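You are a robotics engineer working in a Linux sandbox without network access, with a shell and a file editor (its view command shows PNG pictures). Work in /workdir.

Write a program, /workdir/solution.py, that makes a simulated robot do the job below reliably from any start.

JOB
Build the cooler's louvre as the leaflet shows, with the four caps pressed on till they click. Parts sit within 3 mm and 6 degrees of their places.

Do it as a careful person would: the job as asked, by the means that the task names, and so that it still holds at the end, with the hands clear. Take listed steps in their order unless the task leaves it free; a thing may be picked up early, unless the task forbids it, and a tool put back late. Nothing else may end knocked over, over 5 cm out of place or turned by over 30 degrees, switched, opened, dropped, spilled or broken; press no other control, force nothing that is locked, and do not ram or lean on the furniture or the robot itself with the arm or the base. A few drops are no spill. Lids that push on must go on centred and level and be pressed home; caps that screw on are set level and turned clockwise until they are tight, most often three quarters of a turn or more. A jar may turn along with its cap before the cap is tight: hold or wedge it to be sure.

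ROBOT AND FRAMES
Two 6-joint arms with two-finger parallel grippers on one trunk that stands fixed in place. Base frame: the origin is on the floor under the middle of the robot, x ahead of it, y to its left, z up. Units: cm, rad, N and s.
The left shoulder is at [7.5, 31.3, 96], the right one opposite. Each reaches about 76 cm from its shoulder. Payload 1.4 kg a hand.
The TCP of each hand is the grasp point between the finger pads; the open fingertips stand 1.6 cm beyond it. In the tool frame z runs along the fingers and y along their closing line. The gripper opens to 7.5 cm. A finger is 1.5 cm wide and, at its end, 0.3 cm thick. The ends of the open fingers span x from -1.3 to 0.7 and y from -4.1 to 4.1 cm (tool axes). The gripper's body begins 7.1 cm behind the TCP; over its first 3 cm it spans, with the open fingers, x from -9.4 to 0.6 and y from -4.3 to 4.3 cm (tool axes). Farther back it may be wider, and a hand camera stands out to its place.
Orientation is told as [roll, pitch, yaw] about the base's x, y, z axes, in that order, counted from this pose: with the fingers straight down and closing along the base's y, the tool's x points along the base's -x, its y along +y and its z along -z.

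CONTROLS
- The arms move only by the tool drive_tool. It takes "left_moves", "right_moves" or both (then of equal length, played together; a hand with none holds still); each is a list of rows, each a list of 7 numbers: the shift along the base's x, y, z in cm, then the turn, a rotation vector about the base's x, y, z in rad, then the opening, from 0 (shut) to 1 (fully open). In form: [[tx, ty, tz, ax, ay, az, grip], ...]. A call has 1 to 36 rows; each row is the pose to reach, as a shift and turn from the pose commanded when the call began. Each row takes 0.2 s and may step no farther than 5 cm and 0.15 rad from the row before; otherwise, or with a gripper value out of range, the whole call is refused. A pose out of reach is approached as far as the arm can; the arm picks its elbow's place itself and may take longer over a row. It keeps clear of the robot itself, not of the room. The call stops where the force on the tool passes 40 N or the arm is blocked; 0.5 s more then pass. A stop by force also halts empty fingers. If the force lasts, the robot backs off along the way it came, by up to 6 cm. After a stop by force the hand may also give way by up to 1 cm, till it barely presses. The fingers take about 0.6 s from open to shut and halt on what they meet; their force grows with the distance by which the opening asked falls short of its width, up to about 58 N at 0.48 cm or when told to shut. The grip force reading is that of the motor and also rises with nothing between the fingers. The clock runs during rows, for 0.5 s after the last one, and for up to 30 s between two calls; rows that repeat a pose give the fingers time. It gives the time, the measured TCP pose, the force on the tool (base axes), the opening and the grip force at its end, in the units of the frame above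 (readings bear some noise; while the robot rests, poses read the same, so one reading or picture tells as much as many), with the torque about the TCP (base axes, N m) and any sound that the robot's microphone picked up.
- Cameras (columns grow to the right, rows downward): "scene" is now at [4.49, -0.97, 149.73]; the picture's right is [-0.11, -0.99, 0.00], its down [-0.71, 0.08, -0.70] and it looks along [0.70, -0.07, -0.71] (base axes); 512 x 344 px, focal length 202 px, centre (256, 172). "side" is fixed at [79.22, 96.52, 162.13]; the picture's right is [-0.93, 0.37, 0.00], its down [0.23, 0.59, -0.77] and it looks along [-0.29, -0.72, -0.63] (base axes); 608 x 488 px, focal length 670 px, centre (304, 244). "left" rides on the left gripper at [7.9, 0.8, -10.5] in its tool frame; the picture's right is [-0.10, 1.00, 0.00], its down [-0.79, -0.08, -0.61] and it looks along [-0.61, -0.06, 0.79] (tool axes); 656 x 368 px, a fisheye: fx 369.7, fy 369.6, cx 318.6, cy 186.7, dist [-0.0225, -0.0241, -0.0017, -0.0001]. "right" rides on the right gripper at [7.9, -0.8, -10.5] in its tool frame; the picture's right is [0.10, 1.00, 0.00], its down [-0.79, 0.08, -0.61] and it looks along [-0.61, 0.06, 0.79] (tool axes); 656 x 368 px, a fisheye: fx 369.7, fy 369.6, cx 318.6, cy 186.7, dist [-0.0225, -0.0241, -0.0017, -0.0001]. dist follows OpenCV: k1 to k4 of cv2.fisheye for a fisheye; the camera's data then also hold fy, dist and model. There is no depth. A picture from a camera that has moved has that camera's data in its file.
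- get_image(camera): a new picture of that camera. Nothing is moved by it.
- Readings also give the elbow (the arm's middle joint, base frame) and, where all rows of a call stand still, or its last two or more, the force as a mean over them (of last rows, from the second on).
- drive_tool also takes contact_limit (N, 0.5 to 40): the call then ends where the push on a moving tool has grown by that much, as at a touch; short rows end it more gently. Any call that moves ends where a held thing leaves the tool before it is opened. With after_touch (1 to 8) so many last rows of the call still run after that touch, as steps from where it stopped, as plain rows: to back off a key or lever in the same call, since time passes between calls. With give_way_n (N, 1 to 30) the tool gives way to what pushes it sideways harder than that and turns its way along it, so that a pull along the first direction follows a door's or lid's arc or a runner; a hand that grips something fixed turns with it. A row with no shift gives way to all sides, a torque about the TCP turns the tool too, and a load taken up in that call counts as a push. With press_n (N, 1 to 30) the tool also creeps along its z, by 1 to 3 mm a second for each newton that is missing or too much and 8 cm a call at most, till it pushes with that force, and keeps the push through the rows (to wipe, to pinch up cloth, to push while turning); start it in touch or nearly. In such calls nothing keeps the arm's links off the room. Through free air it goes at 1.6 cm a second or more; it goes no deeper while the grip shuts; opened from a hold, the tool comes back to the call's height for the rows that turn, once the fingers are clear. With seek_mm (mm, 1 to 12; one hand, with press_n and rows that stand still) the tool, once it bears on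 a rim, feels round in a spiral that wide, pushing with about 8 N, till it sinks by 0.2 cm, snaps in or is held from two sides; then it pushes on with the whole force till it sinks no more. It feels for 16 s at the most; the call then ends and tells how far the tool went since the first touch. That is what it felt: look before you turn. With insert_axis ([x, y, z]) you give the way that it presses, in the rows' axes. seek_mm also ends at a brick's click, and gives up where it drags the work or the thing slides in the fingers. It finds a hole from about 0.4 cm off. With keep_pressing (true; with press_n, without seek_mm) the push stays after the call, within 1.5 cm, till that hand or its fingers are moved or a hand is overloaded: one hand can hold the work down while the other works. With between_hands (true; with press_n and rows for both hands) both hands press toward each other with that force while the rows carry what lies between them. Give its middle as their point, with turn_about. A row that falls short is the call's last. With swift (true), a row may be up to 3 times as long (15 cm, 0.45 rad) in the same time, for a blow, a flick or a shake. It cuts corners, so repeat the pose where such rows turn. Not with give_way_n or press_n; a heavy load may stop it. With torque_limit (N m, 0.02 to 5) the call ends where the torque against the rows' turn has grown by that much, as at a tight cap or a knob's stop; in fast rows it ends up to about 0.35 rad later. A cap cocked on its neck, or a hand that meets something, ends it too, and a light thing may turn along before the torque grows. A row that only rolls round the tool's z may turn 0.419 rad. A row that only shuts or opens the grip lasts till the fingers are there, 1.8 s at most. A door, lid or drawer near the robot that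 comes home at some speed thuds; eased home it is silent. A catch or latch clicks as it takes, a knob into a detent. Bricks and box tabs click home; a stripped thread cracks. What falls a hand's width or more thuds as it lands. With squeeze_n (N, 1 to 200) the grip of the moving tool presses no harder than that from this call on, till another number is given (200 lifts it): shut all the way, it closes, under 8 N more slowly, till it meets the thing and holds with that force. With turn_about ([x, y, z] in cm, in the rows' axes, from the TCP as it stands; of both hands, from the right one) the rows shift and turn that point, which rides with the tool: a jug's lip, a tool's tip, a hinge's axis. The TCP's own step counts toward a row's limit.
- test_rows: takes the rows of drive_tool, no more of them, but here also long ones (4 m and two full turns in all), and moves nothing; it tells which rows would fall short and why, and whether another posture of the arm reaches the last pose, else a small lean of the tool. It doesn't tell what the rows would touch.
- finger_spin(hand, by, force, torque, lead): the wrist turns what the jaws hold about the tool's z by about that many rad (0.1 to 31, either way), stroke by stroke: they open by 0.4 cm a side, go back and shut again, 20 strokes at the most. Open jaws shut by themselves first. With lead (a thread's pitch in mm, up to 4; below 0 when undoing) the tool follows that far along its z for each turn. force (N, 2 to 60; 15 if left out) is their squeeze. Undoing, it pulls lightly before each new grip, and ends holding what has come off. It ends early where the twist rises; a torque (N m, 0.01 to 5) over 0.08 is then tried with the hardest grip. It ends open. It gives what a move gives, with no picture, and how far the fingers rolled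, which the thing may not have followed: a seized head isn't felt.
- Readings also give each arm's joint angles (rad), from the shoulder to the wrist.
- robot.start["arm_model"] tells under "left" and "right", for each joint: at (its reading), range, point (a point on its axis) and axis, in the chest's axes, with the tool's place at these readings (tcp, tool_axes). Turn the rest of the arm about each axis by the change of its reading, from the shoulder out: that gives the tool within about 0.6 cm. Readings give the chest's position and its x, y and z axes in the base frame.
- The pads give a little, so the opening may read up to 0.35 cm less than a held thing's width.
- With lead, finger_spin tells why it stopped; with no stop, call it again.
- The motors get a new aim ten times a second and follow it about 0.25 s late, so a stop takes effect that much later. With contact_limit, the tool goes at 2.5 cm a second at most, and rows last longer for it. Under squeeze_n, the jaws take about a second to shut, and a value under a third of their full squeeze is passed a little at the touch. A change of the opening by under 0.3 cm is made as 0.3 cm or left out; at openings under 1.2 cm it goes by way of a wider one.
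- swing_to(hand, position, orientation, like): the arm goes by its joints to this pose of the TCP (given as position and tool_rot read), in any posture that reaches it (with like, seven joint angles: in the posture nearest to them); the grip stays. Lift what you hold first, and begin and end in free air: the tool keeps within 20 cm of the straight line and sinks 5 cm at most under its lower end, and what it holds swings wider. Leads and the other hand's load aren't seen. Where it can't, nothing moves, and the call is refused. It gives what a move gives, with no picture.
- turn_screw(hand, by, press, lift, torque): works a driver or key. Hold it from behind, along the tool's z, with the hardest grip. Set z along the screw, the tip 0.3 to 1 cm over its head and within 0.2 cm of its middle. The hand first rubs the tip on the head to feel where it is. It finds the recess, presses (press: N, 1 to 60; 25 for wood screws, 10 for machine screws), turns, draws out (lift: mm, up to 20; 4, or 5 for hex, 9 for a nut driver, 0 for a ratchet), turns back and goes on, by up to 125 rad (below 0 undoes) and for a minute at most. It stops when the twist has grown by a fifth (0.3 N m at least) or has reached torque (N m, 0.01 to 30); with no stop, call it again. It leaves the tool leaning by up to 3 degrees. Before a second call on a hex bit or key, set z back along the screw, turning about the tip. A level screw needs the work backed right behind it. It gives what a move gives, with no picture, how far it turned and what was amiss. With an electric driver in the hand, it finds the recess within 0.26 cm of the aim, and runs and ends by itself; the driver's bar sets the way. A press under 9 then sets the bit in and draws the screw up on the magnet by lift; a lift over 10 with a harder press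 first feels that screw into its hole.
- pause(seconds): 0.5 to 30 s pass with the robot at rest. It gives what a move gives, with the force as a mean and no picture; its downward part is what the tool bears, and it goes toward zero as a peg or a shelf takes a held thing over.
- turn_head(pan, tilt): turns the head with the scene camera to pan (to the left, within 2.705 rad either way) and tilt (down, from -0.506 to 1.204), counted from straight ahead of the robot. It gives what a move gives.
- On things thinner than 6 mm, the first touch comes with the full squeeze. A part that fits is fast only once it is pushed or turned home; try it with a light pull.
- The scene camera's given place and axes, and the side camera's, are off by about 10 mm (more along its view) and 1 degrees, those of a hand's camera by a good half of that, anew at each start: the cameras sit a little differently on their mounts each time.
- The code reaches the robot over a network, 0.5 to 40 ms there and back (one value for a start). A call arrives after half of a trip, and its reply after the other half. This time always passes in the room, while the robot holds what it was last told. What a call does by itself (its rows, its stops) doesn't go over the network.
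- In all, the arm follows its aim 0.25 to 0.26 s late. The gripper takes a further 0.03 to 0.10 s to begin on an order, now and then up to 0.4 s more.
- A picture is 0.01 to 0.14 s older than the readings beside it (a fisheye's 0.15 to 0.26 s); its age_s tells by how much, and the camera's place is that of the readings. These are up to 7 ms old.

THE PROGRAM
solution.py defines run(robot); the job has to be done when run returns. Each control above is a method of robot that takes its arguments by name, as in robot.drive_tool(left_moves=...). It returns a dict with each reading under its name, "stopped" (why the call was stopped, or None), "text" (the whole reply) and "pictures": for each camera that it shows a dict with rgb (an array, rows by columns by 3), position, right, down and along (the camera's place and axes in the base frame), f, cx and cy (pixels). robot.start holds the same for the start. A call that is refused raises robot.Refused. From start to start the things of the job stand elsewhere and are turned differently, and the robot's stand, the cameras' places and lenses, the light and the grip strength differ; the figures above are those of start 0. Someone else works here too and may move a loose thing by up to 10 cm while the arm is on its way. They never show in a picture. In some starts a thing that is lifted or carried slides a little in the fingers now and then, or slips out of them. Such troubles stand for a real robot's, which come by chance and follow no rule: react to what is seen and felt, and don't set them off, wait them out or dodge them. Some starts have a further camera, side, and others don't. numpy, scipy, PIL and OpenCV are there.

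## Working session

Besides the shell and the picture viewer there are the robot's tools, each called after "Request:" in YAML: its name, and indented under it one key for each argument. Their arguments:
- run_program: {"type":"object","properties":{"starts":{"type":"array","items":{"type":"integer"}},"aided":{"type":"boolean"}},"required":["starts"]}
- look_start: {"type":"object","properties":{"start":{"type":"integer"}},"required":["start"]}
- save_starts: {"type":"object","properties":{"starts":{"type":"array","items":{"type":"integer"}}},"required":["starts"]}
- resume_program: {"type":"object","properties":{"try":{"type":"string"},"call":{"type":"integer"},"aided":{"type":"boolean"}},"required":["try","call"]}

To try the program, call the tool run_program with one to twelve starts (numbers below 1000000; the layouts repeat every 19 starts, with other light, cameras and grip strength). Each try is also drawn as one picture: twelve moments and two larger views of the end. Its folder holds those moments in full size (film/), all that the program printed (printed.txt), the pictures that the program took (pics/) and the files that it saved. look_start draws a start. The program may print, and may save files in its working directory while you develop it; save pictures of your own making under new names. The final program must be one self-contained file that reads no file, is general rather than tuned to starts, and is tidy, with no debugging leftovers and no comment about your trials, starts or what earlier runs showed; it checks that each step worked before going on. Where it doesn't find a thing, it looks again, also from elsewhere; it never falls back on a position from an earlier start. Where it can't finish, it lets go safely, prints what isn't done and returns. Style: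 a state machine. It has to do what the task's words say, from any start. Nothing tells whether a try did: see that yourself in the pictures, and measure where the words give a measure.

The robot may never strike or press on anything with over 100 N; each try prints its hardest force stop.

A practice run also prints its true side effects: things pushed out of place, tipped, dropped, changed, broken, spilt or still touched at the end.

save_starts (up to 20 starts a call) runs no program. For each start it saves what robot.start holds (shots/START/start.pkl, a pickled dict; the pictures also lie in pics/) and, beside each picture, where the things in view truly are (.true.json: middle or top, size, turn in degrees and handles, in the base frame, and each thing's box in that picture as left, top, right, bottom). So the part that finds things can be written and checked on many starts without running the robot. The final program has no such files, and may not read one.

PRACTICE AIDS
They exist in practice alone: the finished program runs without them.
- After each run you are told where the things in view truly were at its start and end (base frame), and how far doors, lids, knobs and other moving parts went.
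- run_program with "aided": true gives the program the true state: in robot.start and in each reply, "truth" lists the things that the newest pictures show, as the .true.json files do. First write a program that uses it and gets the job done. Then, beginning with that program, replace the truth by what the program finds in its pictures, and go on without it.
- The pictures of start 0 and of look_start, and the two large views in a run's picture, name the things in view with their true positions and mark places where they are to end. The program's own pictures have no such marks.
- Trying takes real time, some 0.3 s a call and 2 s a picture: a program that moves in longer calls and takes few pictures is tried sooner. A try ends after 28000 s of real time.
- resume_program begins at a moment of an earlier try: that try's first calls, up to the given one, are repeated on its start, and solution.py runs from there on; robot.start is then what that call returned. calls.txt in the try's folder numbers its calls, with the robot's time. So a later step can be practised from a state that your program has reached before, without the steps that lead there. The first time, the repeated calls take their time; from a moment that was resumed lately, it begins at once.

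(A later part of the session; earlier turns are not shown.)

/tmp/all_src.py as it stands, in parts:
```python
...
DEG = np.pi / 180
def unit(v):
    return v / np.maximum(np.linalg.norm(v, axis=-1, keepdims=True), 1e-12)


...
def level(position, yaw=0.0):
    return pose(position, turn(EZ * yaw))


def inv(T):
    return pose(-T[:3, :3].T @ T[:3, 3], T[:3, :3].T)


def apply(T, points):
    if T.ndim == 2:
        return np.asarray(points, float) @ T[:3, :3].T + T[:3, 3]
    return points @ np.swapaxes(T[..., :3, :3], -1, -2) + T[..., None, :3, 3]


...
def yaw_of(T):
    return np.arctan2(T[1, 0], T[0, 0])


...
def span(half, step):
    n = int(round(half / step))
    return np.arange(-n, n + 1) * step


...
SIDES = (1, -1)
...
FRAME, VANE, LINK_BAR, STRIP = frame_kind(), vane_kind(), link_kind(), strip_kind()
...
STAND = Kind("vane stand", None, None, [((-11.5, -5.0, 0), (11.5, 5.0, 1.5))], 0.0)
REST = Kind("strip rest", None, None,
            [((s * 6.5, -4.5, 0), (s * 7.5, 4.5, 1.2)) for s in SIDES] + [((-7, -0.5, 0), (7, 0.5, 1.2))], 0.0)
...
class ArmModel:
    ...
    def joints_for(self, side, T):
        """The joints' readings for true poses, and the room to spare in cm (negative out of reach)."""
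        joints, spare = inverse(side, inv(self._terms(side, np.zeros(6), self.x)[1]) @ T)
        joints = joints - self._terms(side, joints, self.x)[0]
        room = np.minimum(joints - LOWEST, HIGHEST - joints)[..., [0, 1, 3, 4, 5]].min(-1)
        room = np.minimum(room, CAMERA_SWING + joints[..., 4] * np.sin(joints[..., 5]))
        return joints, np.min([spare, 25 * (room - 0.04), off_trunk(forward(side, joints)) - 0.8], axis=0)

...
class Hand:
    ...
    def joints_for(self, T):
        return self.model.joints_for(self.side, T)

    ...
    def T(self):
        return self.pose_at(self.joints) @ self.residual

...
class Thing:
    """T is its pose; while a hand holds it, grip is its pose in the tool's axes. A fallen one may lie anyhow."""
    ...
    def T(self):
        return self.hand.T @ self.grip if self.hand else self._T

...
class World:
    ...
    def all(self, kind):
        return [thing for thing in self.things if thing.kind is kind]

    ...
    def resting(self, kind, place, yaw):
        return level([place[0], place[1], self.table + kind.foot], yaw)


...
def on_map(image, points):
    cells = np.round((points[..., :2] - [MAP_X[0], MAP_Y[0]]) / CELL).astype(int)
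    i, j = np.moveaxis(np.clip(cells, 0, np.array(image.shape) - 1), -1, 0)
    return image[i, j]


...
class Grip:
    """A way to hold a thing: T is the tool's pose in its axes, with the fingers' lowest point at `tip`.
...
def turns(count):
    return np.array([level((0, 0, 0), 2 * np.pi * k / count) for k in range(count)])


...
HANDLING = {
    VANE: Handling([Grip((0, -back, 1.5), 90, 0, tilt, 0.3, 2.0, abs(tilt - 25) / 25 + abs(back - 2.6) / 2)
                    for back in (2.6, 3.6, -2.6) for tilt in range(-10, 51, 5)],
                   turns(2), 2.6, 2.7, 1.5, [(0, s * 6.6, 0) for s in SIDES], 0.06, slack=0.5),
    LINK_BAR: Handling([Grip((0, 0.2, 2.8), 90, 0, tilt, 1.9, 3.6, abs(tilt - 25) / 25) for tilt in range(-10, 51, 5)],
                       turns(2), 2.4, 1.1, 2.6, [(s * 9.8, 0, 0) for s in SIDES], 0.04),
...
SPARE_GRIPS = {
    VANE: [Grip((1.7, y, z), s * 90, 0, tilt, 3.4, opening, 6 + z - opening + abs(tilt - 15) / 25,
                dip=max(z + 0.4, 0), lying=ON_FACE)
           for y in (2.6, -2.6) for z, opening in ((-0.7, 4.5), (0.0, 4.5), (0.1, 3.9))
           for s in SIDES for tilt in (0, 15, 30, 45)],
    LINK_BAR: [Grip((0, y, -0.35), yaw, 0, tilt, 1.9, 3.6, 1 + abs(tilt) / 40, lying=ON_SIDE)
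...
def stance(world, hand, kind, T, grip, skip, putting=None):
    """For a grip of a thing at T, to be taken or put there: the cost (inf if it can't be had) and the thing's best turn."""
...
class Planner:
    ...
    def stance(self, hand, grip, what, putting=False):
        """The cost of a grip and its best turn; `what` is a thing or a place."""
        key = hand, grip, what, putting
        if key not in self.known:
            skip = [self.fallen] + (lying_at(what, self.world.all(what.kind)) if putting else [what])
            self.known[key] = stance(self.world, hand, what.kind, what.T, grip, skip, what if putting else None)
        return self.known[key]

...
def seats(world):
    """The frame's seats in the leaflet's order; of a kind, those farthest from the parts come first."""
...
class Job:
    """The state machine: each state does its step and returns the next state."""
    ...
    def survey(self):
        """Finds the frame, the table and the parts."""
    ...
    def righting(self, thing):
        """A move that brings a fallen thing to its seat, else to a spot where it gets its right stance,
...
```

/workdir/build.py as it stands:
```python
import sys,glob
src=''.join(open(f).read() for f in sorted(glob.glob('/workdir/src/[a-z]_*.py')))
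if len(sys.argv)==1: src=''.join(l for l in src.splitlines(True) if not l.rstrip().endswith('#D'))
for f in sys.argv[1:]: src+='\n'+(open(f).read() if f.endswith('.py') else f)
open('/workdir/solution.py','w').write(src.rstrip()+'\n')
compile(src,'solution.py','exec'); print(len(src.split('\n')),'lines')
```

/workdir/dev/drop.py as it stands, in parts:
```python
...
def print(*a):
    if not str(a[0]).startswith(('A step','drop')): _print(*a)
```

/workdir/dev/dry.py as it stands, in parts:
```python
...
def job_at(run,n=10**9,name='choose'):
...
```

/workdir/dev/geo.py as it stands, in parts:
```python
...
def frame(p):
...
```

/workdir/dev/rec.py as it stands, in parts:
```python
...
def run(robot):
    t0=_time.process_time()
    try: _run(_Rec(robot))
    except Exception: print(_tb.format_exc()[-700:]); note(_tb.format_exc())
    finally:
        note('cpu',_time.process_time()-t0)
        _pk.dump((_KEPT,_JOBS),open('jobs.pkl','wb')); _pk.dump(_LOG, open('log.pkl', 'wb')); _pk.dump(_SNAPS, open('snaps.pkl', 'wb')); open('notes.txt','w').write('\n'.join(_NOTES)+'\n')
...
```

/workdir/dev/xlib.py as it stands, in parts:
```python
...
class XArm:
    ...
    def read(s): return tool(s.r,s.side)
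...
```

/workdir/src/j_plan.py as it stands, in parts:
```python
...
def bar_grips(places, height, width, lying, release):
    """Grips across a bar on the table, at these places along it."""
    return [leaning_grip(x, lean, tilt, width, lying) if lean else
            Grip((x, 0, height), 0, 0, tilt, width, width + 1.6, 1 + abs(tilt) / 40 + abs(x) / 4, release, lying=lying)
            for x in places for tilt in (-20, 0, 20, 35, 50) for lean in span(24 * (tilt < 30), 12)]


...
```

```bash
cd /workdir; cat dev/dry.py; cat src/g_hand.py
```

```text
"""the world after a run's survey, by replay (cached in /workdir/keep)"""
from off import *
import os,time
KINDS=(FRAME,VANE,LINK_BAR,STRIP,CAP,STAND,REST,LOUVRE)
class P(pickle.Pickler):
    def persistent_id(s,o): return o.name if isinstance(o,Kind) else None
class U(pickle.Unpickler):
    def persistent_load(s,n): return {k.name:k for k in KINDS}[n]
class Replay:
    class Refused(Exception): pass
    def __init__(s,run): s.L=calls(f'/workdir/runs/{run}'); s.start=s.L[0][2]; s.n=0
    def call(s,**kw): s.n+=1; return s.L[s.n][2]
    drive_tool=get_image=call
def surveyed(run):
    J=Job(Replay(run)); J.survey(); W=J.world
    for h in W.hands: h.robot=h.reply=None; h.first_view.picture._responses={}; h.first_view.picture._likeness={}
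    with open(f"/workdir/keep/L{int(run.split('start')[1])%19}.pkl",'wb') as f: P(f).dump(W)
    return W
def layout(k): return U(open(f'/workdir/keep/L{k}.pkl','rb')).load()
def job(W):
    J=Job.__new__(Job); J.world=W; J.shunned=[]; J.seats=seats(W); J.move=None; J.troubles=J.strokes=J.searches=J.rechecks=0; return J
def job_at(run,n=10**9,name='choose'):
    import io,core
    kept,jobs=pickle.load(open(f'/workdir/runs/{run}/jobs.pkl','rb')); K={k.name:k for k in KINDS}
    class V(pickle.Unpickler):
        def persistent_load(s,p):
            if p[0]=='kind': return K[p[1]]
            if p[0]=='grip': return HANDLING[K[p[1]]].grips[p[2]]
            if p[0]=='class': return getattr(core,p[1])
            if p[0]=='bench': b=Bench.__new__(Bench); b.__dict__.update(kept[p[1]]); return b
    J=V(io.BytesIO(jobs[max(k for k in jobs if k[1]==name and k[0]<=n)])).load()
    for h,g in zip(J.world.hands,layout(0).hands): h.first_view=g.first_view
    return J
def old_job(run,n):
    W,V,_=snapshot(run,n); R=Job(Replay(run)); R.survey(); W.bench=R.world.bench; J=job(W); J.seats=R.seats
    for t in W.things:
        if t.seated: t.place=min((s for s in J.seats if s.kind is t.kind),key=lambda s:np.linalg.norm((s.T-t.T)[:3,3]))
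    return J
if __name__=='__main__':
  for a in sys.argv[1:]:
    W=surveyed(a) if 'start' in a else layout(a); t0=time.time(); J=job(W); out=[]
    for k in range(30):
        if J.choose()!=J.take: break
        m=J.move; out.append(f"{m.thing.kind.name[0]}{m.hand.side[0].upper()}{m.cost:.1f}"+(f"/{m.grip.lean}" if m.grip.lean else '')+('' if m.place.seat else f"({m.thing.T[0,3]:.0f},{m.thing.T[1,3]:.0f})>"))
        m.thing.T=m.place.T; m.thing.place=m.place
    print(a,len(W.all(CAP)),*out,'LEFT',len(J.empty_seats()),round(time.time()-t0),flush=True)
# ---------------------------------------------------------------- an arm with its gripper and camera

RUN_UP = np.array([0.022, 0.03, 0.024, -0.034, -0.034, 0.026])       # more than friction and backlash take up
# A way's last rows: the share of the run-up still to go, and the share of the descent made.
ENDING = np.array([[1, 1, 0.65, 0.35, 0.15, 0.04, 0, 0, 0, 0, 0, 0], [0, 0, 0, 0, 0.1, 0.25, 0.45, 0.65, 0.8, 0.92, 1, 1]])
STIFFNESS = np.array([80.0, 80.0, 80.0, 15.0, 15.0, 15.0])           # N m per radian


class Trouble(Exception):
    """A step did not work."""


class Lost(Trouble):
    """A thing is not where it was thought to be."""

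    def __init__(self, thing, what):
        super().__init__(f"the {thing.kind.name} {what}")
        self.thing = thing


def off_trunk(T):
    """The room between the hand's camera and the robot's trunk, for poses of the tool as they are read."""
    return TRUNK.distance(apply(T, CAMERA[None]).reshape(-1, 3)).reshape(T.shape[:-2]) - 2.3


class ArmModel:
    """How the true arms depart from their readings, learnt from sightings of the frame.

    For each arm: six joint offsets, two sags and a shift; for both: the trunk's shift and turn."""

    MEAN = [0, 0.003, -0.015, 0.02, 0, 0, 0.008, 0.003, 0, 0, 0]
    SIGMA = [0.015, 0.012, 0.02, 0.03, 0.03, 0.06, 0.008, 0.01, 0.25, 0.25, 0.25]
    PLAY = np.array([0.15, 0.15, 0.15, 0.008, 0.008, 0.008])         # what the model leaves over

    def __init__(self):
        self.x = np.r_[self.MEAN, self.MEAN, np.zeros(4)]
        self.doubt = np.diag(np.r_[self.SIGMA, self.SIGMA, 4, 4, 2, 0.06] ** 2)

    @staticmethod
    def _terms(side, joints, x):
        own = x[:11] if side == "left" else x[11:22]
        lean = np.sin(np.cumsum(joints[..., 1:4], -1))
        offsets = own[:6] + 0 * joints
        offsets[..., 1] += own[6] * (lean @ [1.0, 0.7, 0.2] - 1.2)
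        offsets[..., 3] += own[7] * lean[..., 2]
        return offsets, level(x[22:25] + own[8:], x[25])

    def pose_at(self, side, joints, x=None):
        """The tool's true poses for these readings of the joints."""
        offsets, trunk = self._terms(side, joints, self.x if x is None else x)
        return trunk @ forward(side, joints + offsets)

    def bones(self, side, joints):
        offsets, trunk = self._terms(side, joints, self.x)
        return apply(trunk, skeleton(side, joints + offsets))

    def joints_for(self, side, T):
        """The joints' readings for true poses, and the room to spare in cm (negative out of reach)."""
        joints, spare = inverse(side, inv(self._terms(side, np.zeros(6), self.x)[1]) @ T)
        joints = joints - self._terms(side, joints, self.x)[0]
        room = np.minimum(joints - LOWEST, HIGHEST - joints)[..., [0, 1, 3, 4, 5]].min(-1)
        room = np.minimum(room, CAMERA_SWING + joints[..., 4] * np.sin(joints[..., 5]))
        return joints, np.min([spare, 25 * (room - 0.04), off_trunk(forward(side, joints)) - 0.8], axis=0)

    def learn(self, side, joints, T, covariance):
        """Takes in that the tool truly stood at T at these readings."""
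        x = self.x
        for _ in range(2):
            back = inv(self.pose_at(side, joints, x))
            rates = np.array([step_of(back @ self.pose_at(side, joints, x + 1e-5 * e)) for e in np.eye(len(x))]).T / 1e-5
            spread = rates @ self.doubt @ rates.T + covariance + np.diag(self.PLAY ** 2)
            gain = self.doubt @ rates.T @ np.linalg.inv(spread)
            x = self.x + gain @ (step_of(back @ T) + rates @ (x - self.x))
        self.x = x
        self.doubt += np.diag((0.02 * np.r_[self.SIGMA, self.SIGMA, np.zeros(4)]) ** 2) - gain @ rates @ self.doubt


def gripper_sights(picture, T, width):
    """A gripper as things that hide, with T the tool's pose in the camera's axes."""
    fingers = [Sight(picture, shape, T @ pose(EY * s * width / 2), False, 0.1) for s, shape in zip(SIDES, FINGER_SHAPES)]
    return fingers + [Sight(picture, CARRIAGE_SHAPE, T, False, 0.1)]


class View:
    """A picture with the joints, the tool's pose and the opening that go with it."""

    def __init__(self, hand, data):
        self.hand, self.picture = hand, Picture(data, hand.cast)
        self.joints, self.tool, self.width = hand.joints, hand.T, hand.width
        self._free = None

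    @property
    def camera(self):
        return self.tool @ self.hand.mount

    def gripper(self):
        """The camera's own gripper, as things that hide."""
        return gripper_sights(self.picture, inv(self.hand.mount), self.width)

    def beside(self, sights, margin):
        """For each pixel, 1 if it lies beside these shapes, else 0."""
        size = self.picture.size
        rays = 200 * self.picture.rays(grid(np.arange(1.5, size[1], 4), np.arange(1.5, size[0], 4))[:, ::-1])
        clear = np.prod([np.ones(len(rays))] + [~sight.hides(rays, margin) for sight in sights], 0)
        return cv2.resize(np.float32(clear).reshape(size[::-1] // 4), None, fx=4, fy=4)

    def free(self, pixels):
        """Whether pixels lie in the picture and beside the gripper."""
        if self._free is None:
            self._free = self.beside(self.gripper(), 0.2)
        return (self.picture.sample(self._free, pixels) > 0.99) & self.picture.inside(pixels)


class Hand:
    """T is the tool's true pose as best known; aim is the pose that the robot was last told;
    clicked: whether the last catch that was heard took, rather than let go."""

    def __init__(self, robot, side, model):
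        self.robot, self.side, self.model = robot, side, model
        self.residual, self.lag, self.cast = np.eye(4), np.zeros(6), np.ones(3)
        self.opening, self.load, self.parked, self.clicked = FULL, None, False, False
        self.take(robot.start)
        self.aim = self.read
        data = robot.start["pictures"][side]
        axes = Rotation.from_matrix(np.transpose([data["right"], data["down"], data["along"]])).as_matrix()
        self.mount = inv(self.read) @ pose(data["position"], axes)
        self.first_view = View(self, data)

    def take(self, reply):
        def reading(name):
            return np.array(reply[f"{self.side}_{name}"])

        self.reply = reply
        self.read = pose(reading("position"), Rotation.from_euler("xyz", reading("tool_rot")).as_matrix() @ DOWN)
        self.joints = inverse(self.side, self.read)[0]
        self.width = float(reading("width"))
        self.force = reading("mean force" if f"{self.side}_mean force" in reply else "wrist_force")  #D
        for sound in re.findall("snap|click|pop", str(reply.get("heard"))):
            self.clicked = sound != "pop"

    # ------------------------------------------------------------ readings against truth

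    def pose_at(self, joints):
        return self.model.pose_at(self.side, joints)

    def joints_for(self, T):
        return self.model.joints_for(self.side, T)

    @property
    def T(self):
        return self.pose_at(self.joints) @ self.residual

    def calibrate(self, views):
        """Finds the camera's place on the hand from the fingers' edges."""
        wires = [finger_edges(view.width) for view in views]

        def scene(x):
            return [Sight(view.picture, wire, inv(self.mount @ nudge(x))) for view, wire in zip(views, wires)]

        x = np.zeros(6)
        for steps, blur in ((((1.6, 0.16), (1.2, 0.12), (2.4, 0.4)), 3.0), (((0.3, 0.05), (0.2, 0.04), (0.6, 0.15)), 0.8)):
            offsets = grid(*(span(*s) for s in steps), [0], [0], [0])
            x = x + offsets[np.argmax(search(scene, x, offsets, blur))]
        fit = Fit(scene, [0.6, 0.6, 1.0, 0.008, 0.008, 0.008], x, reaches=(6, 5, 4, 3, 2, 2))
        if fit.quality > 0.35:
            self.mount = self.mount @ nudge(fit.x)
        return fit.quality

    # ------------------------------------------------------------ pictures

    def view(self):
        return View(self, self.robot.get_image(camera=self.side)["pictures"][self.side])

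    # ------------------------------------------------------------ moving

    def play(self, rows, openings=None, **options):
        """Sends poses as rows; False if the robot stopped short."""
        openings = np.broadcast_to(self.opening if openings is None else openings, len(rows))
        for first in range(0, len(rows), 36):
            part = slice(first, first + 36)
            moves = [[*change(self.aim, T).tolist(), float(w / FULL)] for T, w in zip(rows[part], openings[part])]
            self.take(self.robot.drive_tool(**{f"{self.side}_moves": moves}, **options))
            self.aim, self.opening = rows[part][-1], float(openings[part][-1])
            short = re.search(r"row (\d+): .*short by ([\d.]+) cm and ([\d.]+) rad", self.reply["text"])
            if short or self.reply["stopped"]: note("STOP", self.side, self.reply["stopped"], short and short[0])  #D
            if self.reply["stopped"]:
                self.aim = self.read
                if self.load and "left the tool" in self.reply["stopped"]:
                    raise Lost(self.load, "slipped out of the fingers")
                return False
            if short:
                row = rows[part][int(short[1]) - 1]
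                toward = unit(change(row, self.read).reshape(2, 3))
                self.aim = changed(row, np.r_[toward[0] * float(short[2]), toward[1] * float(short[3])])
                return False
        return True

    def _aim_for(self, T):
        """The joints to ask for, so that the tool truly comes to rest at T."""
        read = forward(self.side, self.joints_for(T @ inv(self.residual))[0])
        return np.clip(inverse(self.side, changed(read, self.lag), 0.13)[0], LOWEST + 0.01, HIGHEST - 0.01)

    def _rows(self, stations, pace):
        """Rows from the present aim through joint stations, easing in and out, pace cm a row at most."""
        stations = np.vstack([inverse(self.side, self.aim)[0], stations])
        dense = np.vstack([np.linspace(a, b, 12, endpoint=False) for a, b in zip(stations, stations[1:])] + [stations[-1]])
        T = forward(self.side, dense)
        steps = np.maximum(np.linalg.norm(np.diff(T[:, :3, 3], axis=0), axis=1),
                           25 * np.linalg.norm(np.diff(T[:, :3, :3], axis=0), axis=(1, 2))) + 1e-6
        way = np.r_[0, np.cumsum(steps)]
        count = int(way[-1] / pace) + 1
        speed = np.minimum(1, (np.minimum(np.arange(count + 2), np.arange(count + 2)[::-1]) + 1) / 2.5)
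        marks = np.cumsum(speed) / speed.sum() * way[-1]
        return np.array([np.interp(marks, way, column) for column in dense.T]).T

    def settle(self, T, via=(), opening=None, drop=0.0):
        """Goes to T by way of joint stations, the last `drop` cm straight down. Every joint ends its way in
        the same sense each time, so that friction and backlash leave the same lag, which is allowed for.
        An arm that is blocked goes back the way it came; the result is then False."""
        top, goal = self._aim_for(shifted(T, drop * EZ)), self._aim_for(T)
        if drop and self.T[2, 3] < T[2, 3] + drop - 0.3:
            via = [top]
        behind, down = ENDING[:, :None if drop else 7]
        ending = np.clip(top - np.outer(behind, RUN_UP) + np.outer(down, goal - top), LOWEST + 0.005, HIGHEST - 0.005)
        way = np.vstack([self.joints, self._rows([*via, ending[0]], 4.0), ending[1:]])
        done = self.play(forward(self.side, way[1:]), opening)
        if not done and (self.reply["stopped"] or "would meet" in self.reply["text"]):
            reached = np.argmin(np.linalg.norm(way - self.joints, axis=1))
            self.play(forward(self.side, self._rows(way[max(reached - 1, 0)::-1], 3.0)))
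            return False
        lag = change(self.read, self.aim)
        if done and np.linalg.norm(lag[:3]) < 1.6:
            news = lag - self.lag
            self.lag = self.lag + news * (1.0 if np.linalg.norm(news[:3]) > 0.45 else 0.45)
        return True

    def home(self, T, points, tolerance, drop):
        """Settles at T again and again, till the readings put the points (tool axes) close enough."""
        for attempt in range(8):
            if not (self.settle(T, drop=drop) or self.settle(T, drop=drop)):
                raise Trouble(f"the {self.side} hand is blocked")
            miss = np.abs(apply(self.T, points) - apply(T, points)).max(0)
            if miss[:2].max() < tolerance * (1 + attempt / 8) and miss[2] < 0.18:
                break
        note("home", attempt + 1, miss)  #D

    def press(self, force):
        """Asks each joint for as much more as it gives under that downward force (N)."""
        joints = inverse(self.side, self.aim)[0]
        more = jacobian(self.side, self.joints)[:, 2] * -force / 100 / STIFFNESS
        count = int(abs(force) / 2.5) + 1
        return self.play(forward(self.side, joints + np.outer(np.minimum(np.arange(1, count + 3) / count, 1), more)))

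    def slide(self, T, pace=0.5, opening=None):
        """Goes to T in a straight line."""
        start = self.aim
        step = change(start, forward(self.side, self._aim_for(T)))
        count = int(max(np.linalg.norm(step[:3]), 30 * np.linalg.norm(step[3:])) / pace) + 1
        return self.play([changed(start, step * min(1, k / count)) for k in range(1, count + 2)], opening)

    def follow(self, T):
        """Goes straight to T in short steps, each allowing for the lag that the last one left; False if it is held up."""
        start, step = self.T, change(self.T, T)
        count = int(np.linalg.norm(step[:3]) / 0.7) + 1
        for k in range(1, count + 1):
            if not self.slide(changed(start, step * k / count), 0.3) or gap(self.read, self.aim) > 2.5:
                return False
            self.lag = change(self.read, self.aim)
        return True

    def grip(self, opening, **options):
        return self.play([self.aim] * 2, opening, **options)
```

```bash
cd /workdir/dev; cat > t102.py <<'E'
from dry import *
J=job_at('062_start251',292); W=J.world
true=level([53.6,3.8,0],-92.7*DEG); F=W.frame.T
G=level([*F[:2,3],0],yaw_of(F)+(np.pi if F[:3,0]@true[:3,0]<0 else 0))@inv(true)
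p=apply(G,np.array([70,-9.2,0.])); s=max(W.all(STRIP),key=lambda t:t.T[0,3])
s.T=W.resting(STRIP,p,yaw_of(G)-92*DEG); s.T[2,3]=W.table; s.place=None
print(s.T, W.table, 'leaflet',on_map(W.bench.leaflet,apply(s.T,STRIP.skin)).min())
for h in W.hands:
  for nm,gs in (('own',HANDLING[STRIP].grips),('spare',SPARE_GRIPS[STRIP])):
    R=[]
    for g in gs:
        tools=s.T@HANDLING[STRIP].alike@g.T; j,room=h.joints_for(tools); ok=(tools[:,2,:3]@unit(g.way)>.64)
        R.append((np.where(ok,room,-99).max(),stance(W,h,STRIP,s.T,g,[s])[0],g.lean,g.T[0,3],np.degrees(np.arcsin(-g.T[2,0]))))
    print(h.side,nm); print(np.array(sorted(R,reverse=True)[:5]))
t=time.time(); m=J.righting(s); print(m and (m.cost,m.place.T[:2,3]),time.time()-t)
h=W.hands[1]
for lean in (24,35,45,55):
  for x in (11.6,8.7,5.6,0):
    best=-99
    for sg in SIDES:
      for sx in SIDES:
        for tilt in range(-40,51,10):
            g=Grip((sx*x, sg * 0.41, -0.09), 0, sg * lean, tilt, 1.72, 2.7, 0, 1.2, sg * 27, 0.15)
            tools=s.T@turns(2)@g.T; best=max(best,h.joints_for(tools)[1].max())
    print(lean,x,round(best,1),end=' | ')
  print()
E
python3 t102.py
```

```text
[[ -0.106   0.994   0.     67.845]
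 [ -0.994  -0.106   0.    -12.202]
 [  0.      0.      1.     75.455]
 [  0.      0.      0.      1.   ]] 75.45493640959195 leaflet 2.8000000000000003
left own
[[ -1.761     inf -35.      5.926 -16.27 ]
 [ -1.807     inf -35.      6.094 -24.178]
 [ -2.044     inf  35.     -6.094  24.178]
 [ -2.237     inf -35.      4.694 -24.178]
 [ -2.267     inf -35.      4.526 -16.27 ]]
left spare
[[ -3.22      inf -24.     11.926 -18.207]
 [ -3.974     inf -24.      9.026 -18.207]
 [ -4.633     inf  24.    -11.926  18.207]
 [ -4.726     inf -24.     11.6    -0.   ]
 [ -4.861     inf -24.      6.126 -18.207]]
right own
[[  3.241     inf -35.     -6.094  24.178]
 [  2.946     inf -35.     -4.694  24.178]
 [  2.723     inf  35.      5.762  -8.178]
 [  2.614     inf -35.     -3.294  24.178]
 [  2.6       inf -35.     -5.926  16.27 ]]
right spare
[[ -0.14      inf -24.    -11.926  18.207]
 [ -0.357     inf  24.     11.6    -0.   ]
 [ -0.623     inf -24.     -9.026  18.207]
 [ -0.77      inf  24.     11.926 -18.207]
 [ -0.811     inf  24.      9.026 -18.207]]
None 23.165717601776123
24 11.6 -0.1 | 24 8.7 -0.4 | 24 5.6 -0.6 | 24 0 -1.3 | 
35 11.6 4.1 | 35 8.7 3.8 | 35 5.6 3.3 | 35 0 2.3 | 
45 11.6 7.3 | 45 8.7 6.9 | 45 5.6 6.3 | 45 0 5.0 | 
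55 11.6 9.6 | 55 8.7 9.1 | 55 5.6 8.5 | 55 0 6.9 | 
```

```bash
cd /workdir; cat dev/slips.py | head -30; grep -l "keeper strip slipped" runs/0[3-6]*/printed.txt | while read f; do echo "$f: $(tail -1 $f)"; done; echo; grep -h "slipped" runs/0[4-6]*/printed.txt | sort | uniq -c; ls -d runs/0[4-6]* | wc -l
```

```text
import random as _rnd
def _run(robot):
    J=Job(robot); J.survey(); W=J.world; R=_rnd.Random(_os.urandom(8)); n=0
    for k in range(14):
        kind=R.choice([VANE]*5+[LINK_BAR,STRIP,CAP]); things=W.all(kind)
        if not things: continue
        t=R.choice(things); m=cheapest(Planner(W,[]).direct(t,s) for s in J.seats if s.kind is kind)
        if not m or m.cost>6: continue
        J.move=m; place=t.place; note('MOVE',kind.name,m.hand.side,m.cost,'lean',m.grip.lean,t.T[:2,3]); print(kind.name[0],end='')
        try:
            take(W,m); travel(W,m.hand,shifted(m.hand.T,3*EZ+12*unit((m.place.T-t.T)[:3,3]*[1,1,0])))
            m.place=m.origin; J.carry(); J.set_in(); J.release(); t.place=place
        except Lost as e:
            print(' ',e,len(_LOG)-1,m.origin and m.origin.T[:2,3]); W.forget(t); n+=1
            t.T=m.origin.T if m.origin else t.T; W.things.append(t); m.hand.slide(shifted(m.hand.T,4*EZ),.8)
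            for h in eyes_on(W,m.hand,t): h.view()
            W.things.remove(t)
            if n>1: return
        except Trouble as e:
            print(' ',e); return
runs/031_start178/printed.txt: Not done: 1 x keeper strip, 4 x cap
runs/034_start9/printed.txt: Not done: 1 x keeper strip
runs/035_start10/printed.txt: The louvre is built.
runs/035_start11/printed.txt: Not done: 1 x keeper strip
runs/035_start12/printed.txt: Not done: 2 x keeper strip
runs/035_start13/printed.txt: Not done: 2 x keeper strip
runs/035_start14/printed.txt: The louvre is built.
runs/035_start15/printed.txt: The louvre is built.
runs/035_start16/printed.txt: The louvre is built.
runs/035_start7/printed.txt: The louvre is built.
runs/061_start251/printed.txt: Not done: 1 x keeper strip, 4 x cap

      4 A step failed: the cap slipped out of the fingers.
      1 A step failed: the keeper strip slipped out of the fingers.
      2 A step failed: the vane slipped out of the fingers.
79
```

```bash
cd /workdir; sed -n 1,110p src/h_world.py; python3 - <<'E'
s=open('/workdir/src/j_plan.py').read()
old='for x in places for tilt in (-20, 0, 20, 35, 50) for lean in span(24 * (tilt < 30), 12)]'
new='for x in places for tilt in (-20, 0, 20, 35, 50) for lean in (-30, -24, -12, 0, 12, 24, 30) if tilt < 30 or not lean]'
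assert old in s
open('/workdir/src/j_plan.py','w').write(s.replace(old,new))
E
cd dev; python3 t102.py | sed -n 23,32p
```

```text
# ---------------------------------------------------------------- what is where

CAMERA_SIGMA = np.array([0.3, 0.3, 0.3, 0.012, 0.012, 0.012])
AT_REST = np.array([0.4, 0.4, 0.08, 0.006, 0.006, 0.02])
TUMBLED = np.array([0.4, 0.4, 0.4, 0.03, 0.03, 0.03])
ASKEW = np.array([0.5, 0.5, 0.2, 0.015, 0.04, 0.04])
IN_HAND = np.array([0.15, 0.15, 0.15, 0.03, 0.03, 0.03])
LET_GO = np.array([0.1, 0.1, 0.15, 0.015, 0.03, 0.01])
CAP_IN_HAND = np.array([0.15, 0.15, 0.15, 0.012, 0.012, 0.012])
BLADE_IN_HAND = np.array([0.05, 0.15, 0.15, 0.03, 0.008, 0.005])
ROUND = np.array([1, 1, 1, 1, 1, 1e-3])                                       # a cap's turn doesn't matter
LANDMARK = {FRAME: 1.0, VANE: 0.2, LINK_BAR: 0.3, STRIP: 0.5, CAP: 0.3}       # how far a seated part is trusted


class Thing:
    """T is its pose; while a hand holds it, grip is its pose in the tool's axes. A fallen one may lie anyhow."""

    def __init__(self, kind, T, place=None):
        self.kind, self._T, self.place = kind, T, place
        self.hand = self.grip = None
        self.misses, self.fallen = 0, False

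    @property
    def T(self):
        return self.hand.T @ self.grip if self.hand else self._T

    @T.setter
    def T(self, T):
        if self.hand:
            self.grip = inv(self.hand.T) @ T
        self._T = T

    @property
    def seated(self):
        return getattr(self.place, "seat", False)

    def held_by(self, hand):
        T = self.T
        if self.hand:
            self.hand.load = None
        self.hand = hand
        if hand:
            hand.load = self
        self.T = T


class Observation:
    """Fits the frame and the loose things (thing: sigma) to pictures that were taken together."""

    def __init__(self, world, views, loose, anchored=True, wide=1.0):
        self.world, self.views, self.loose = world, views, list(loose)
        self.shown = [t for t in world.things if t.kind.shape] + [t for t in loose if t not in world.things]
        self.poses = {thing: thing.T for thing in self.shown}
        self.landmarks = [t for t in self.shown if t is world.frame or t.seated and t not in loose]
        self.tools = {hand: hand.T for hand in world.hands}
        doubts = [sigma * (ROUND if thing.kind is CAP else 1) for thing, sigma in loose.items()]
        self.sigma = np.concatenate([CAMERA_SIGMA * wide] * len(views) + doubts)
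        x = np.zeros(len(self.sigma))
        self.anchors = set()
        for n in range(len(views) if anchored and world.frame else 0):
            x = self._anchor(x, n)
        self.fit, self.plainness = None, -np.inf
        self._try(self._homed(x, 0))
        for attempt in range(6 * bool(loose)):
            self._try(self._homed(x, attempt) if attempt else x)
            if all(quality > 0.7 or points < 25 for quality, points in (self.seen(t, [v]) for t in loose for v in views)):
                break
        for n, thing in enumerate(self.loose, len(views)):
            shift = self._lengthwise(thing) if len(views) > 1 and thing.kind is not CAP else 0
            if np.linalg.norm(shift) > 0.12:
                x = self.fit.x.copy()
                x[6 * n:6 * n + 3] += shift
                self.sigma[6 * n:6 * n + 3] += 2 * np.abs(shift)
                self._try(x, 0.0)
        self.x = self.fit.x

    def _homed(self, x, seed):
        """x with each loose thing brought roughly onto the pictures; with a seed, from a chance pose near its own."""
        for n, thing in enumerate(self.loose, len(self.views)):
            sigma, used = self._block(n), {(view, thing) for view in self.views}
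            if not (self.anchors or thing.hand):
                sigma[6 * n:6 * n + 6] = np.hypot(sigma[6 * n:6 * n + 6], self.sigma[:6])
            if seed:
                x, sigma = x + sigma * np.random.default_rng(seed).standard_normal(len(x)), 0.5 * sigma
            x = home_in(lambda y: self.scene(y, used), x, sigma, 1500 if seed else 4000)
        return x

    def _try(self, x, gain=0.03):
        """Fits from x on; the new fit is kept if the loose things show more plainly by it."""
        before, used = self.fit, self.anchors | {(view, thing) for view in self.views for thing in self.loose}
        self.fit = Fit(lambda y: self.scene(y, used), self.sigma, x)
        strain = ((self.fit.x / self.sigma)[6 * len(self.views):] ** 2).sum()
        plainness = sum(self.seen(thing)[0] + 0.3 * self.colour(thing) for thing in self.loose) - 0.004 * strain
        self.tries = getattr(self, "tries", []) + [(plainness, self.fit.x)]  #D
        if plainness > self.plainness + gain:
            self.plainness = plainness
        else:
            self.fit = before

    def _lengthwise(self, thing):
        """How far along its length a long thing lies from its fit, as told by its ends."""
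        shifts = span(1.8, 0.04)
        score = sum(sight.ends_score(self.fit.sights, thing.kind.axis, shifts) for sight in self.sights_of(thing))
        plain = score.max() > 1.15 * score[len(shifts) // 2] + 6
        return plain * shifts[np.argmax(score)] * thing.kind.axis

    def sights_of(self, thing):
        return [sight for sight in self.fit.sights if sight.used and sight.key[1] is thing]

    def _block(self, n):
right spare
[[  2.332   2.619 -30.    -11.926  17.229]
 [  2.09    2.925  30.     11.6    -0.   ]
 [  1.818   2.885 -30.     -9.026  17.229]
 [  1.616   3.312  30.      8.7    -0.   ]
 [  1.422   3.326  30.     11.926 -17.229]]
(np.float64(17.11615252596073), array([39.5, 26. ])) 40.60756754875183
24 11.6 -0.1 | 24 8.7 -0.4 | 24 5.6 -0.6 | 24 0 -1.3 | 
35 11.6 4.1 | 35 8.7 3.8 | 35 5.6 3.3 | 35 0 2.3 | 
45 11.6 7.3 | 45 8.7 6.9 | 45 5.6 6.3 | 45 0 5.0 | 
```

```bash
cd /workdir; cat > dev/x10.py <<'E'
_ts=take_stock
def _run(robot):
    J=Job(robot); W=J.world; S=[]
    def ts(world,views):
        if not S:
            S.extend(seats(world))
            far=max((s for s in S if s.kind is STRIP),key=lambda s:s.T[0,3])
            for s in S:
                if s.kind in (VANE,LINK_BAR) or s is far: world.things.append(Thing(s.kind,s.T,s))
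            world.lost.append(Thing(STRIP,far.T)); J.searches=1
        return _ts(world,views)
    globals()['take_stock']=ts
    J.survey(); J.seats=sorted(S,key=lambda s:not any(t.place is s for t in W.things))
    W.things=[t for t in W.things if t.kind is not REST]
    true=level([53.6,3.8,0],-92.7*DEG); F=W.frame.T
    G=level([*F[:2,3],0],yaw_of(F)+(np.pi if F[:3,0]@true[:3,0]<0 else 0))@inv(true)
    for k,p,a in ((REST,[50.5,-30.3,0.],-86),(STAND,[52.9,33.2,0.],-96)): W.things.append(Thing(k,W.resting(k,apply(G,np.array(p)),yaw_of(G)+a*DEG)))
    J.survey=J.choose; J.run()
E
python3 build.py dev/rec.py dev/x10.py
```

```text
2775 lines
```

Request:
resume_program:
  try: "061_start251"
  call: 395

```text
start 251: the program ran to its end; ended at 929 s after 0 calls; force stops 0; side effects: none; picture: runs/063_start251/film.png
truly, at the start (base frame, cm): vane middle [54.0, 42.9, 76.4], turned -96.0 degrees; vane middle [53.7, 40.1, 76.4], turned -96.0 degrees; vane middle [53.4, 37.3, 76.4], turned -96.0 degrees; vane middle [53.1, 34.6, 76.4], turned -96.0 degrees; vane middle [52.8, 31.8, 76.4], turned -96.0 degrees; vane middle [52.5, 29.0, 76.4], turned -96.0 degrees; vane middle [52.2, 26.2, 76.4], turned -96.0 degrees; vane middle [51.9, 23.4, 76.4], turned -96.0 degrees; link bar middle [38.7, -22.0, 76.2], turned 67.0 degrees; keeper strip middle [47.8, -30.5, 75.8], turned -86.0 degrees; keeper strip middle [53.2, -30.1, 75.8], turned -86.0 degrees; press cap middle [66.8, 0.3, 74.9], turned 141.0 degrees; press cap middle [54.7, -13.0, 74.9], turned 155.0 degrees; press cap middle [37.7, -8.9, 74.9], turned 115.0 degrees; press cap middle [62.6, -30.5, 74.9], turned 71.0 degrees; strip rest middle [50.5, -30.3, 74.7], turned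 -86.0 degrees
truly, at the end (base frame, cm): vane middle [54.1, 13.6, 77.2], turned -93.0 degrees; vane middle [53.9, 10.8, 77.2], turned -93.0 degrees; vane middle [53.8, 8.0, 77.2], turned -93.0 degrees; vane middle [53.7, 5.2, 77.2], turned -93.0 degrees; vane middle [53.5, 2.5, 77.2], turned -93.0 degrees; vane middle [53.4, -0.3, 77.2], turned -93.0 degrees; vane middle [53.3, -3.1, 77.2], turned -93.0 degrees; vane middle [53.2, -5.9, 77.2], turned -93.0 degrees; link bar middle [53.7, 3.9, 78.6], turned 87.0 degrees; keeper strip middle [61.1, 3.5, 79.2], turned -93.0 degrees; keeper strip middle [70.0, -9.2, 74.6], turned -92.0 degrees; press cap middle [38.9, 8.9, 74.9], turned 117.0 degrees; press cap middle [54.7, -13.0, 74.9], turned 155.0 degrees; press cap middle [37.7, -8.9, 74.9], turned 115.0 degrees; press cap middle [62.6, -30.5, 74.9], turned 71.0 degrees; strip rest middle [50.5, -30.3, 74.7], turned -86.0 degrees
Traceback (most recent call last):
  File "solution.py", line 2728, in run
    try: _run(_Rec(robot))
         ~~~~^^^^^^^^^^^^^
  File "solution.py", line 2759, in _run
    J=Job(robot); W=J.world; S=[]
  File "solution.py", line 2423, in __init__
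    self.robot, self.world = robot, World(robot)
                                    ~~~~~^^^^^^^
  File "solution.py", line 1135, in __init__
    self.hands = [Hand(robot, side, model) for side in ("left", "right")]
                  ~~~~^^^^^^^^^^^^^^^^^^^^
  File "solution.py", line 774, in __init__
    data = robot.start["pictures"][side]
           ~~~~~~~~~~~~~~~~~~~~~~~^^^^^^
KeyError: 'left'
```

```bash
cd /workdir; python3 - <<'E'
s=open('dev/x10.py').read()
if 'get_image' not in s:
    s=s.replace("    J=Job(robot);","""    r=robot.drive_tool(left_moves=[[0,0,0,0,0,0,1]]*5,right_moves=[[0,0,0,0,0,0,1]]*5)
    robot.start=dict(r,pictures={c:robot.get_image(camera=c)['pictures'][c] for c in ('left','right')})
    J=Job(robot);""")
open('dev/x10.py','w').write(s)
E
python3 build.py dev/rec.py dev/x10.py
```

```text
2777 lines
```

Request:
resume_program:
  try: "061_start251"
  call: 395

```text
start 251: the program ran to its end; ended at 1306 s after 107 calls; force stops 0; side effects: none; picture: runs/064_start251/film.png
truly, at the start (base frame, cm): vane middle [54.0, 42.9, 76.4], turned -96.0 degrees; vane middle [53.7, 40.1, 76.4], turned -96.0 degrees; vane middle [53.4, 37.3, 76.4], turned -96.0 degrees; vane middle [53.1, 34.6, 76.4], turned -96.0 degrees; vane middle [52.8, 31.8, 76.4], turned -96.0 degrees; vane middle [52.5, 29.0, 76.4], turned -96.0 degrees; vane middle [52.2, 26.2, 76.4], turned -96.0 degrees; vane middle [51.9, 23.4, 76.4], turned -96.0 degrees; link bar middle [38.7, -22.0, 76.2], turned 67.0 degrees; keeper strip middle [47.8, -30.5, 75.8], turned -86.0 degrees; keeper strip middle [53.2, -30.1, 75.8], turned -86.0 degrees; press cap middle [66.8, 0.3, 74.9], turned 141.0 degrees; press cap middle [54.7, -13.0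, 74.9], turned 155.0 degrees; press cap middle [37.7, -8.9, 74.9], turned 115.0 degrees; press cap middle [62.6, -30.5, 74.9], turned 71.0 degrees; strip rest middle [50.5, -30.3, 74.7], turned -86.0 degrees
truly, at the end (base frame, cm): vane middle [54.1, 13.6, 77.2], turned -93.0 degrees; vane middle [53.9, 10.8, 77.2], turned -93.0 degrees; vane middle [53.8, 8.0, 77.2], turned -93.0 degrees; vane middle [53.7, 5.2, 77.2], turned -93.0 degrees; vane middle [53.5, 2.5, 77.2], turned -93.0 degrees; vane middle [53.4, -0.3, 77.2], turned -93.0 degrees; vane middle [53.3, -3.1, 77.2], turned -93.0 degrees; vane middle [53.2, -5.9, 77.2], turned -93.0 degrees; link bar middle [53.7, 3.9, 78.6], turned 87.0 degrees; keeper strip middle [61.1, 3.5, 79.2], turned -93.0 degrees; keeper strip middle [72.9, -9.0, 74.6], turned -91.0 degrees; press cap middle [38.9, 8.9, 74.9], turned 117.0 degrees; press cap middle [54.7, -13.0, 74.9], turned 155.0 degrees; press cap middle [37.7, -8.9, 74.9], turned 115.0 degrees; press cap middle [62.6, -30.5, 74.9], turned 71.0 degrees; strip rest middle [50.5, -30.3, 74.7], turned -86.0 degrees
A step failed: the fingers missed the keeper strip.
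A step failed: the fingers can't get at the keeper strip.
No keeper strip that a hand can bring to its seat was found.
Not done: 1 x keeper strip, 4 x cap
```

```bash
cd /workdir; grep -v "  try\|  fit\|  fallen\|  frame" runs/064_start251/notes.txt | cut -c1-170 | head -70; ls runs/064_start251 | head -40 | tr '\n' ' '
```

```text
[25] FALLEN keeper strip [ 69.09 -13.14  76.21] [ 0.01  0.03 -1.  ] 0.93
[25] found [8, 2, 1, 4] [ 59.85 -34.12]q0.92/259 c0.89 [ 36.74 -10.27]q0.89/224 c0.98 [39.38  7.42]q0.86/260 c1.00 [ 53.69 -15.65]q0.84/178 c1.00
[25] STATE choose
[25] MOVE keeper strip right 16.18 lean -30 tilt 17.23 [ 69.09 -13.14] [ 45.5 -20. ] False
[25] STATE take
[28]   look r:F0.71/169 L0.59/42 t0.91/405 c1.00 x [-0.54  0.35 -0.12  0.09  0.11 -0.02]
[28] take right keeper strip [ 0.19 -0.51 -2.54 -0.    0.01  0.  ]
[29] home 1 [0.03 0.06 0.07]
[30]   look r:F0.00/0 L0.00/0 t0.88/547 c1.00 x [-0.09 -0.04 -0.09 -0.09 -0.04 -0.01]
[30] take right keeper strip [ 0.07 -0.08 -0.05 -0.01  0.01 -0.  ]
[31] down [-0.06 -0.01 -0.25 -0.    0.   -0.  ] [-0.9 -0.7  1.7]
[32] shut 0.00 22.50 [-0.4  -0.07 -0.27  0.    0.02 -0.  ]
[34] TROUBLE the fingers missed the keeper strip
[34] STATE back_off
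[36] STATE choose
[36] MOVE keeper strip right 16.55 lean -30 tilt 17.23 [ 69.05 -13.12] [ 45.5 -20. ] False
[36] STATE take
[40]   look r:F0.68/93 L0.53/786 t0.85/700 l:F0.79/284 L0.85/947 t0.89/678 c1.00 x [ 0.34  0.45  0.2   0.38  0.12  0.01  0.45 -2.08  0.09]
[42]   look r:F0.41/131 L0.23/6 t0.80/653 c1.00 x [-0.26 -0.25 -0.69 -0.53 -0.05  0.02]
[42] take right keeper strip [ 1.41 -0.34 -2.7   0.02 -0.04 -0.  ]
[50] home 8 [0.42 0.09 0.72]
[51]   look r:F0.00/0 L0.00/0 t0.88/697 c1.00 x [-0.12  0.06  0.04 -0.22 -0.1   0.  ]
[51] take right keeper strip [ 0.54 -0.24  0.79 -0.02  0.01 -0.  ]
[59] home 8 [0.66 0.08 0.22]
[60]   look r:F0.00/0 L0.00/0 t0.90/700 c1.00 x [-0.01 -0.03 -0.04  0.02  0.   -0.  ]
[60] take right keeper strip [ 0.66  0.11  0.17  0.    0.01 -0.  ]
[68] home 8 [0.83 0.12 0.24]
[69]   look r:F0.00/0 L0.00/0 t0.91/700 c1.00 x [-0.   -0.   -0.02  0.01 -0.02 -0.  ]
[69] take right keeper strip [ 0.86  0.13 -0.26 -0.    0.01 -0.  ]
[77] home 8 [1.23 0.12 0.31]
[78]   look r:F0.00/0 L0.00/0 t0.89/700 c1.00 x [ 0.02  0.06  0.11 -0.03  0.    0.01]
[78] take right keeper strip [ 1.21  0.07  0.45 -0.   -0.01  0.  ]
[86] home 8 [1.09 0.05 0.11]
[87]   look r:F0.00/0 L0.00/0 t0.88/699 c1.00 x [-0.02 -0.03 -0.05 -0.01 -0.   -0.  ]
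[87] take right keeper strip [ 1.11  0.04  0.05  0.    0.   -0.  ]
[95] home 8 [1.19 0.09 0.11]
[96]   look r:F0.00/0 L0.00/0 t0.91/699 c1.00 x [ 0.02  0.01 -0.02  0.04 -0.02 -0.  ]
[96] take right keeper strip [ 1.23  0.14  0.1  -0.    0.    0.  ]
[104] home 8 [1.16 0.1  0.43]
[104] TROUBLE the fingers can't get at the keeper strip
[104] STATE back_off
[106] STATE choose
[106] STATE finish
[107] STATE report
[107] cpu 115.05
calls.txt film film.png jobs.pkl log.pkl look0028.jpg look0030.jpg look0040.jpg look0042.jpg look0051.jpg look0060.jpg look0069.jpg look0078.jpg look0087.jpg look0096.jpg notes.txt pics printed.txt snaps.pkl solution.py 
```

```bash
cd /workdir; cp keep/src_058/j_plan.py src/j_plan.py; diff -rq src keep/src_058; cp keep/sol_final3.py solution.py; sed -n 185,233p src/h_world.py; cat src/a_geom.py
```

```text
        """Whether the thing is plainly there where it was fitted: by edges and colour, or, as colours
        tell little in shade, by its edges alone if it was expected there."""
        middle = apply(inv(self.world.frame.T) @ self.pose(thing), thing.kind.hull.mean(0))
        if thing.kind is CAP and (np.abs(middle) < BOARD_CORNER + 0.4).all():       # no cap, but the dark face of a clamp
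            return False
        (quality, points), colour = self.seen(thing), self.colour(thing)
        plain = quality > 0.45 and colour - (2.5 * self.colour(thing, 1.8) if thing.kind is CAP else 0) > 0.4
        expected = quality > 0.55 and thing in self.world.things and (thing.kind is not CAP or colour > 0.4)
        return points > 25 and (plain or expected)

    def adopt(self, things=None):
        """Takes the fitted poses as the truth about the hands and these things."""
        found = {thing: self.pose(thing) for thing in (self.loose if things is None else things)}
        for n, view in enumerate(self.views):
            hand, T = view.hand, self.tool(view)
            if self.seen(self.world.frame, [view])[1] > 150 and self.seen(self.world.frame, [view])[0] > 0.45:
                hand.model.learn(hand.side, view.joints, T, self.fit.covariance[6 * n:6 * n + 6, 6 * n:6 * n + 6])
            if view.joints is hand.joints:
                hand.residual = inv(hand.pose_at(hand.joints)) @ T
        for thing, T in found.items():
            thing.T = T


class World:
    def __init__(self, robot):
        model = ArmModel()
        self.hands = [Hand(robot, side, model) for side in ("left", "right")]
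        self.things, self.lost, self.frame, self.bench = [], [], None, None

    @property
    def table(self):
        return self.frame.T[2, 3] - BOARD

    def all(self, kind):
        return [thing for thing in self.things if thing.kind is kind]

    def forget(self, thing):
        """Strikes out a thing that is not where it was thought to be."""
        thing.held_by(None)
        self.things.remove(thing)
        self.lost.append(thing)

    def other(self, hand):
        return self.hands[hand is self.hands[0]]

    def resting(self, kind, place, yaw):
        return level([place[0], place[1], self.table + kind.foot], yaw)


"""Builds the cooler's louvre: eight vanes, the link bar, two keeper strips and four caps, in the leaflet's order.

Everything is found in the hand cameras' pictures, by fitting the edges of the parts' shapes. As the arms' readings
are too rough for the seats, one hand carries a part while the other watches, and both set themselves by the frame.
The state machine is the class Job at the end. Lengths are in cm; poses are 4 x 4 matrices.
"""
import copy
import re

import cv2
import numpy as np
from scipy import ndimage
from scipy.spatial import ConvexHull, cKDTree
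from scipy.spatial.distance import cdist
from scipy.spatial.transform import Rotation

# ---------------------------------------------------------------- rigid poses

EX, EY, EZ = np.eye(3)
DOWN = np.diag([-1.0, 1.0, -1.0])      # the tool's axes at roll = pitch = yaw = 0
DEG = np.pi / 180


def unit(v):
    return v / np.maximum(np.linalg.norm(v, axis=-1, keepdims=True), 1e-12)


def turn(vector):
    return cv2.Rodrigues(np.array(vector, float))[0]


def turn_of(rot):
    return Rotation.from_matrix(rot).as_rotvec()


def pose(position=(0, 0, 0), rot=None):
    T = np.eye(4)
    T[:3, 3] = position
    if rot is not None:
        T[:3, :3] = rot
    return T


def level(position, yaw=0.0):
    return pose(position, turn(EZ * yaw))


def inv(T):
    return pose(-T[:3, :3].T @ T[:3, 3], T[:3, :3].T)


def apply(T, points):
    if T.ndim == 2:
        return np.asarray(points, float) @ T[:3, :3].T + T[:3, 3]
    return points @ np.swapaxes(T[..., :3, :3], -1, -2) + T[..., None, :3, 3]


def nudge(step):
    """The pose for six numbers: a shift and a rotation vector."""
    return pose(step[:3], turn(step[3:]))


def step_of(T):
    return np.r_[T[:3, 3], turn_of(T[:3, :3])]


def shifted(T, shift):
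    T = T.copy()
    T[..., :3, 3] += shift
    return T


def change(start, end):
    """The shift and turn from one pose to another, in the base's axes."""
    return np.r_[end[:3, 3] - start[:3, 3], turn_of(end[:3, :3] @ start[:3, :3].T)]


def changed(T, step):
    return pose(T[:3, 3] + step[:3], turn(step[3:]) @ T[:3, :3])


def gap(T, other):
    return np.linalg.norm((T - other)[:3, 3])


def slid(T, toward):
    """T, moved as near to another pose as sliding on a level plane can bring it."""
    return changed(T, change(T, toward) * [1, 1, 0, 0, 0, 1])


def yaw_of(T):
    return np.arctan2(T[1, 0], T[0, 0])


def wrap(angle, period=2 * np.pi):
    return (angle + period / 2) % period - period / 2


def grid(*axes):
    return np.stack(np.meshgrid(*axes, indexing="ij"), -1).reshape(-1, len(axes))


def span(half, step):
    n = int(round(half / step))
    return np.arange(-n, n + 1) * step
```

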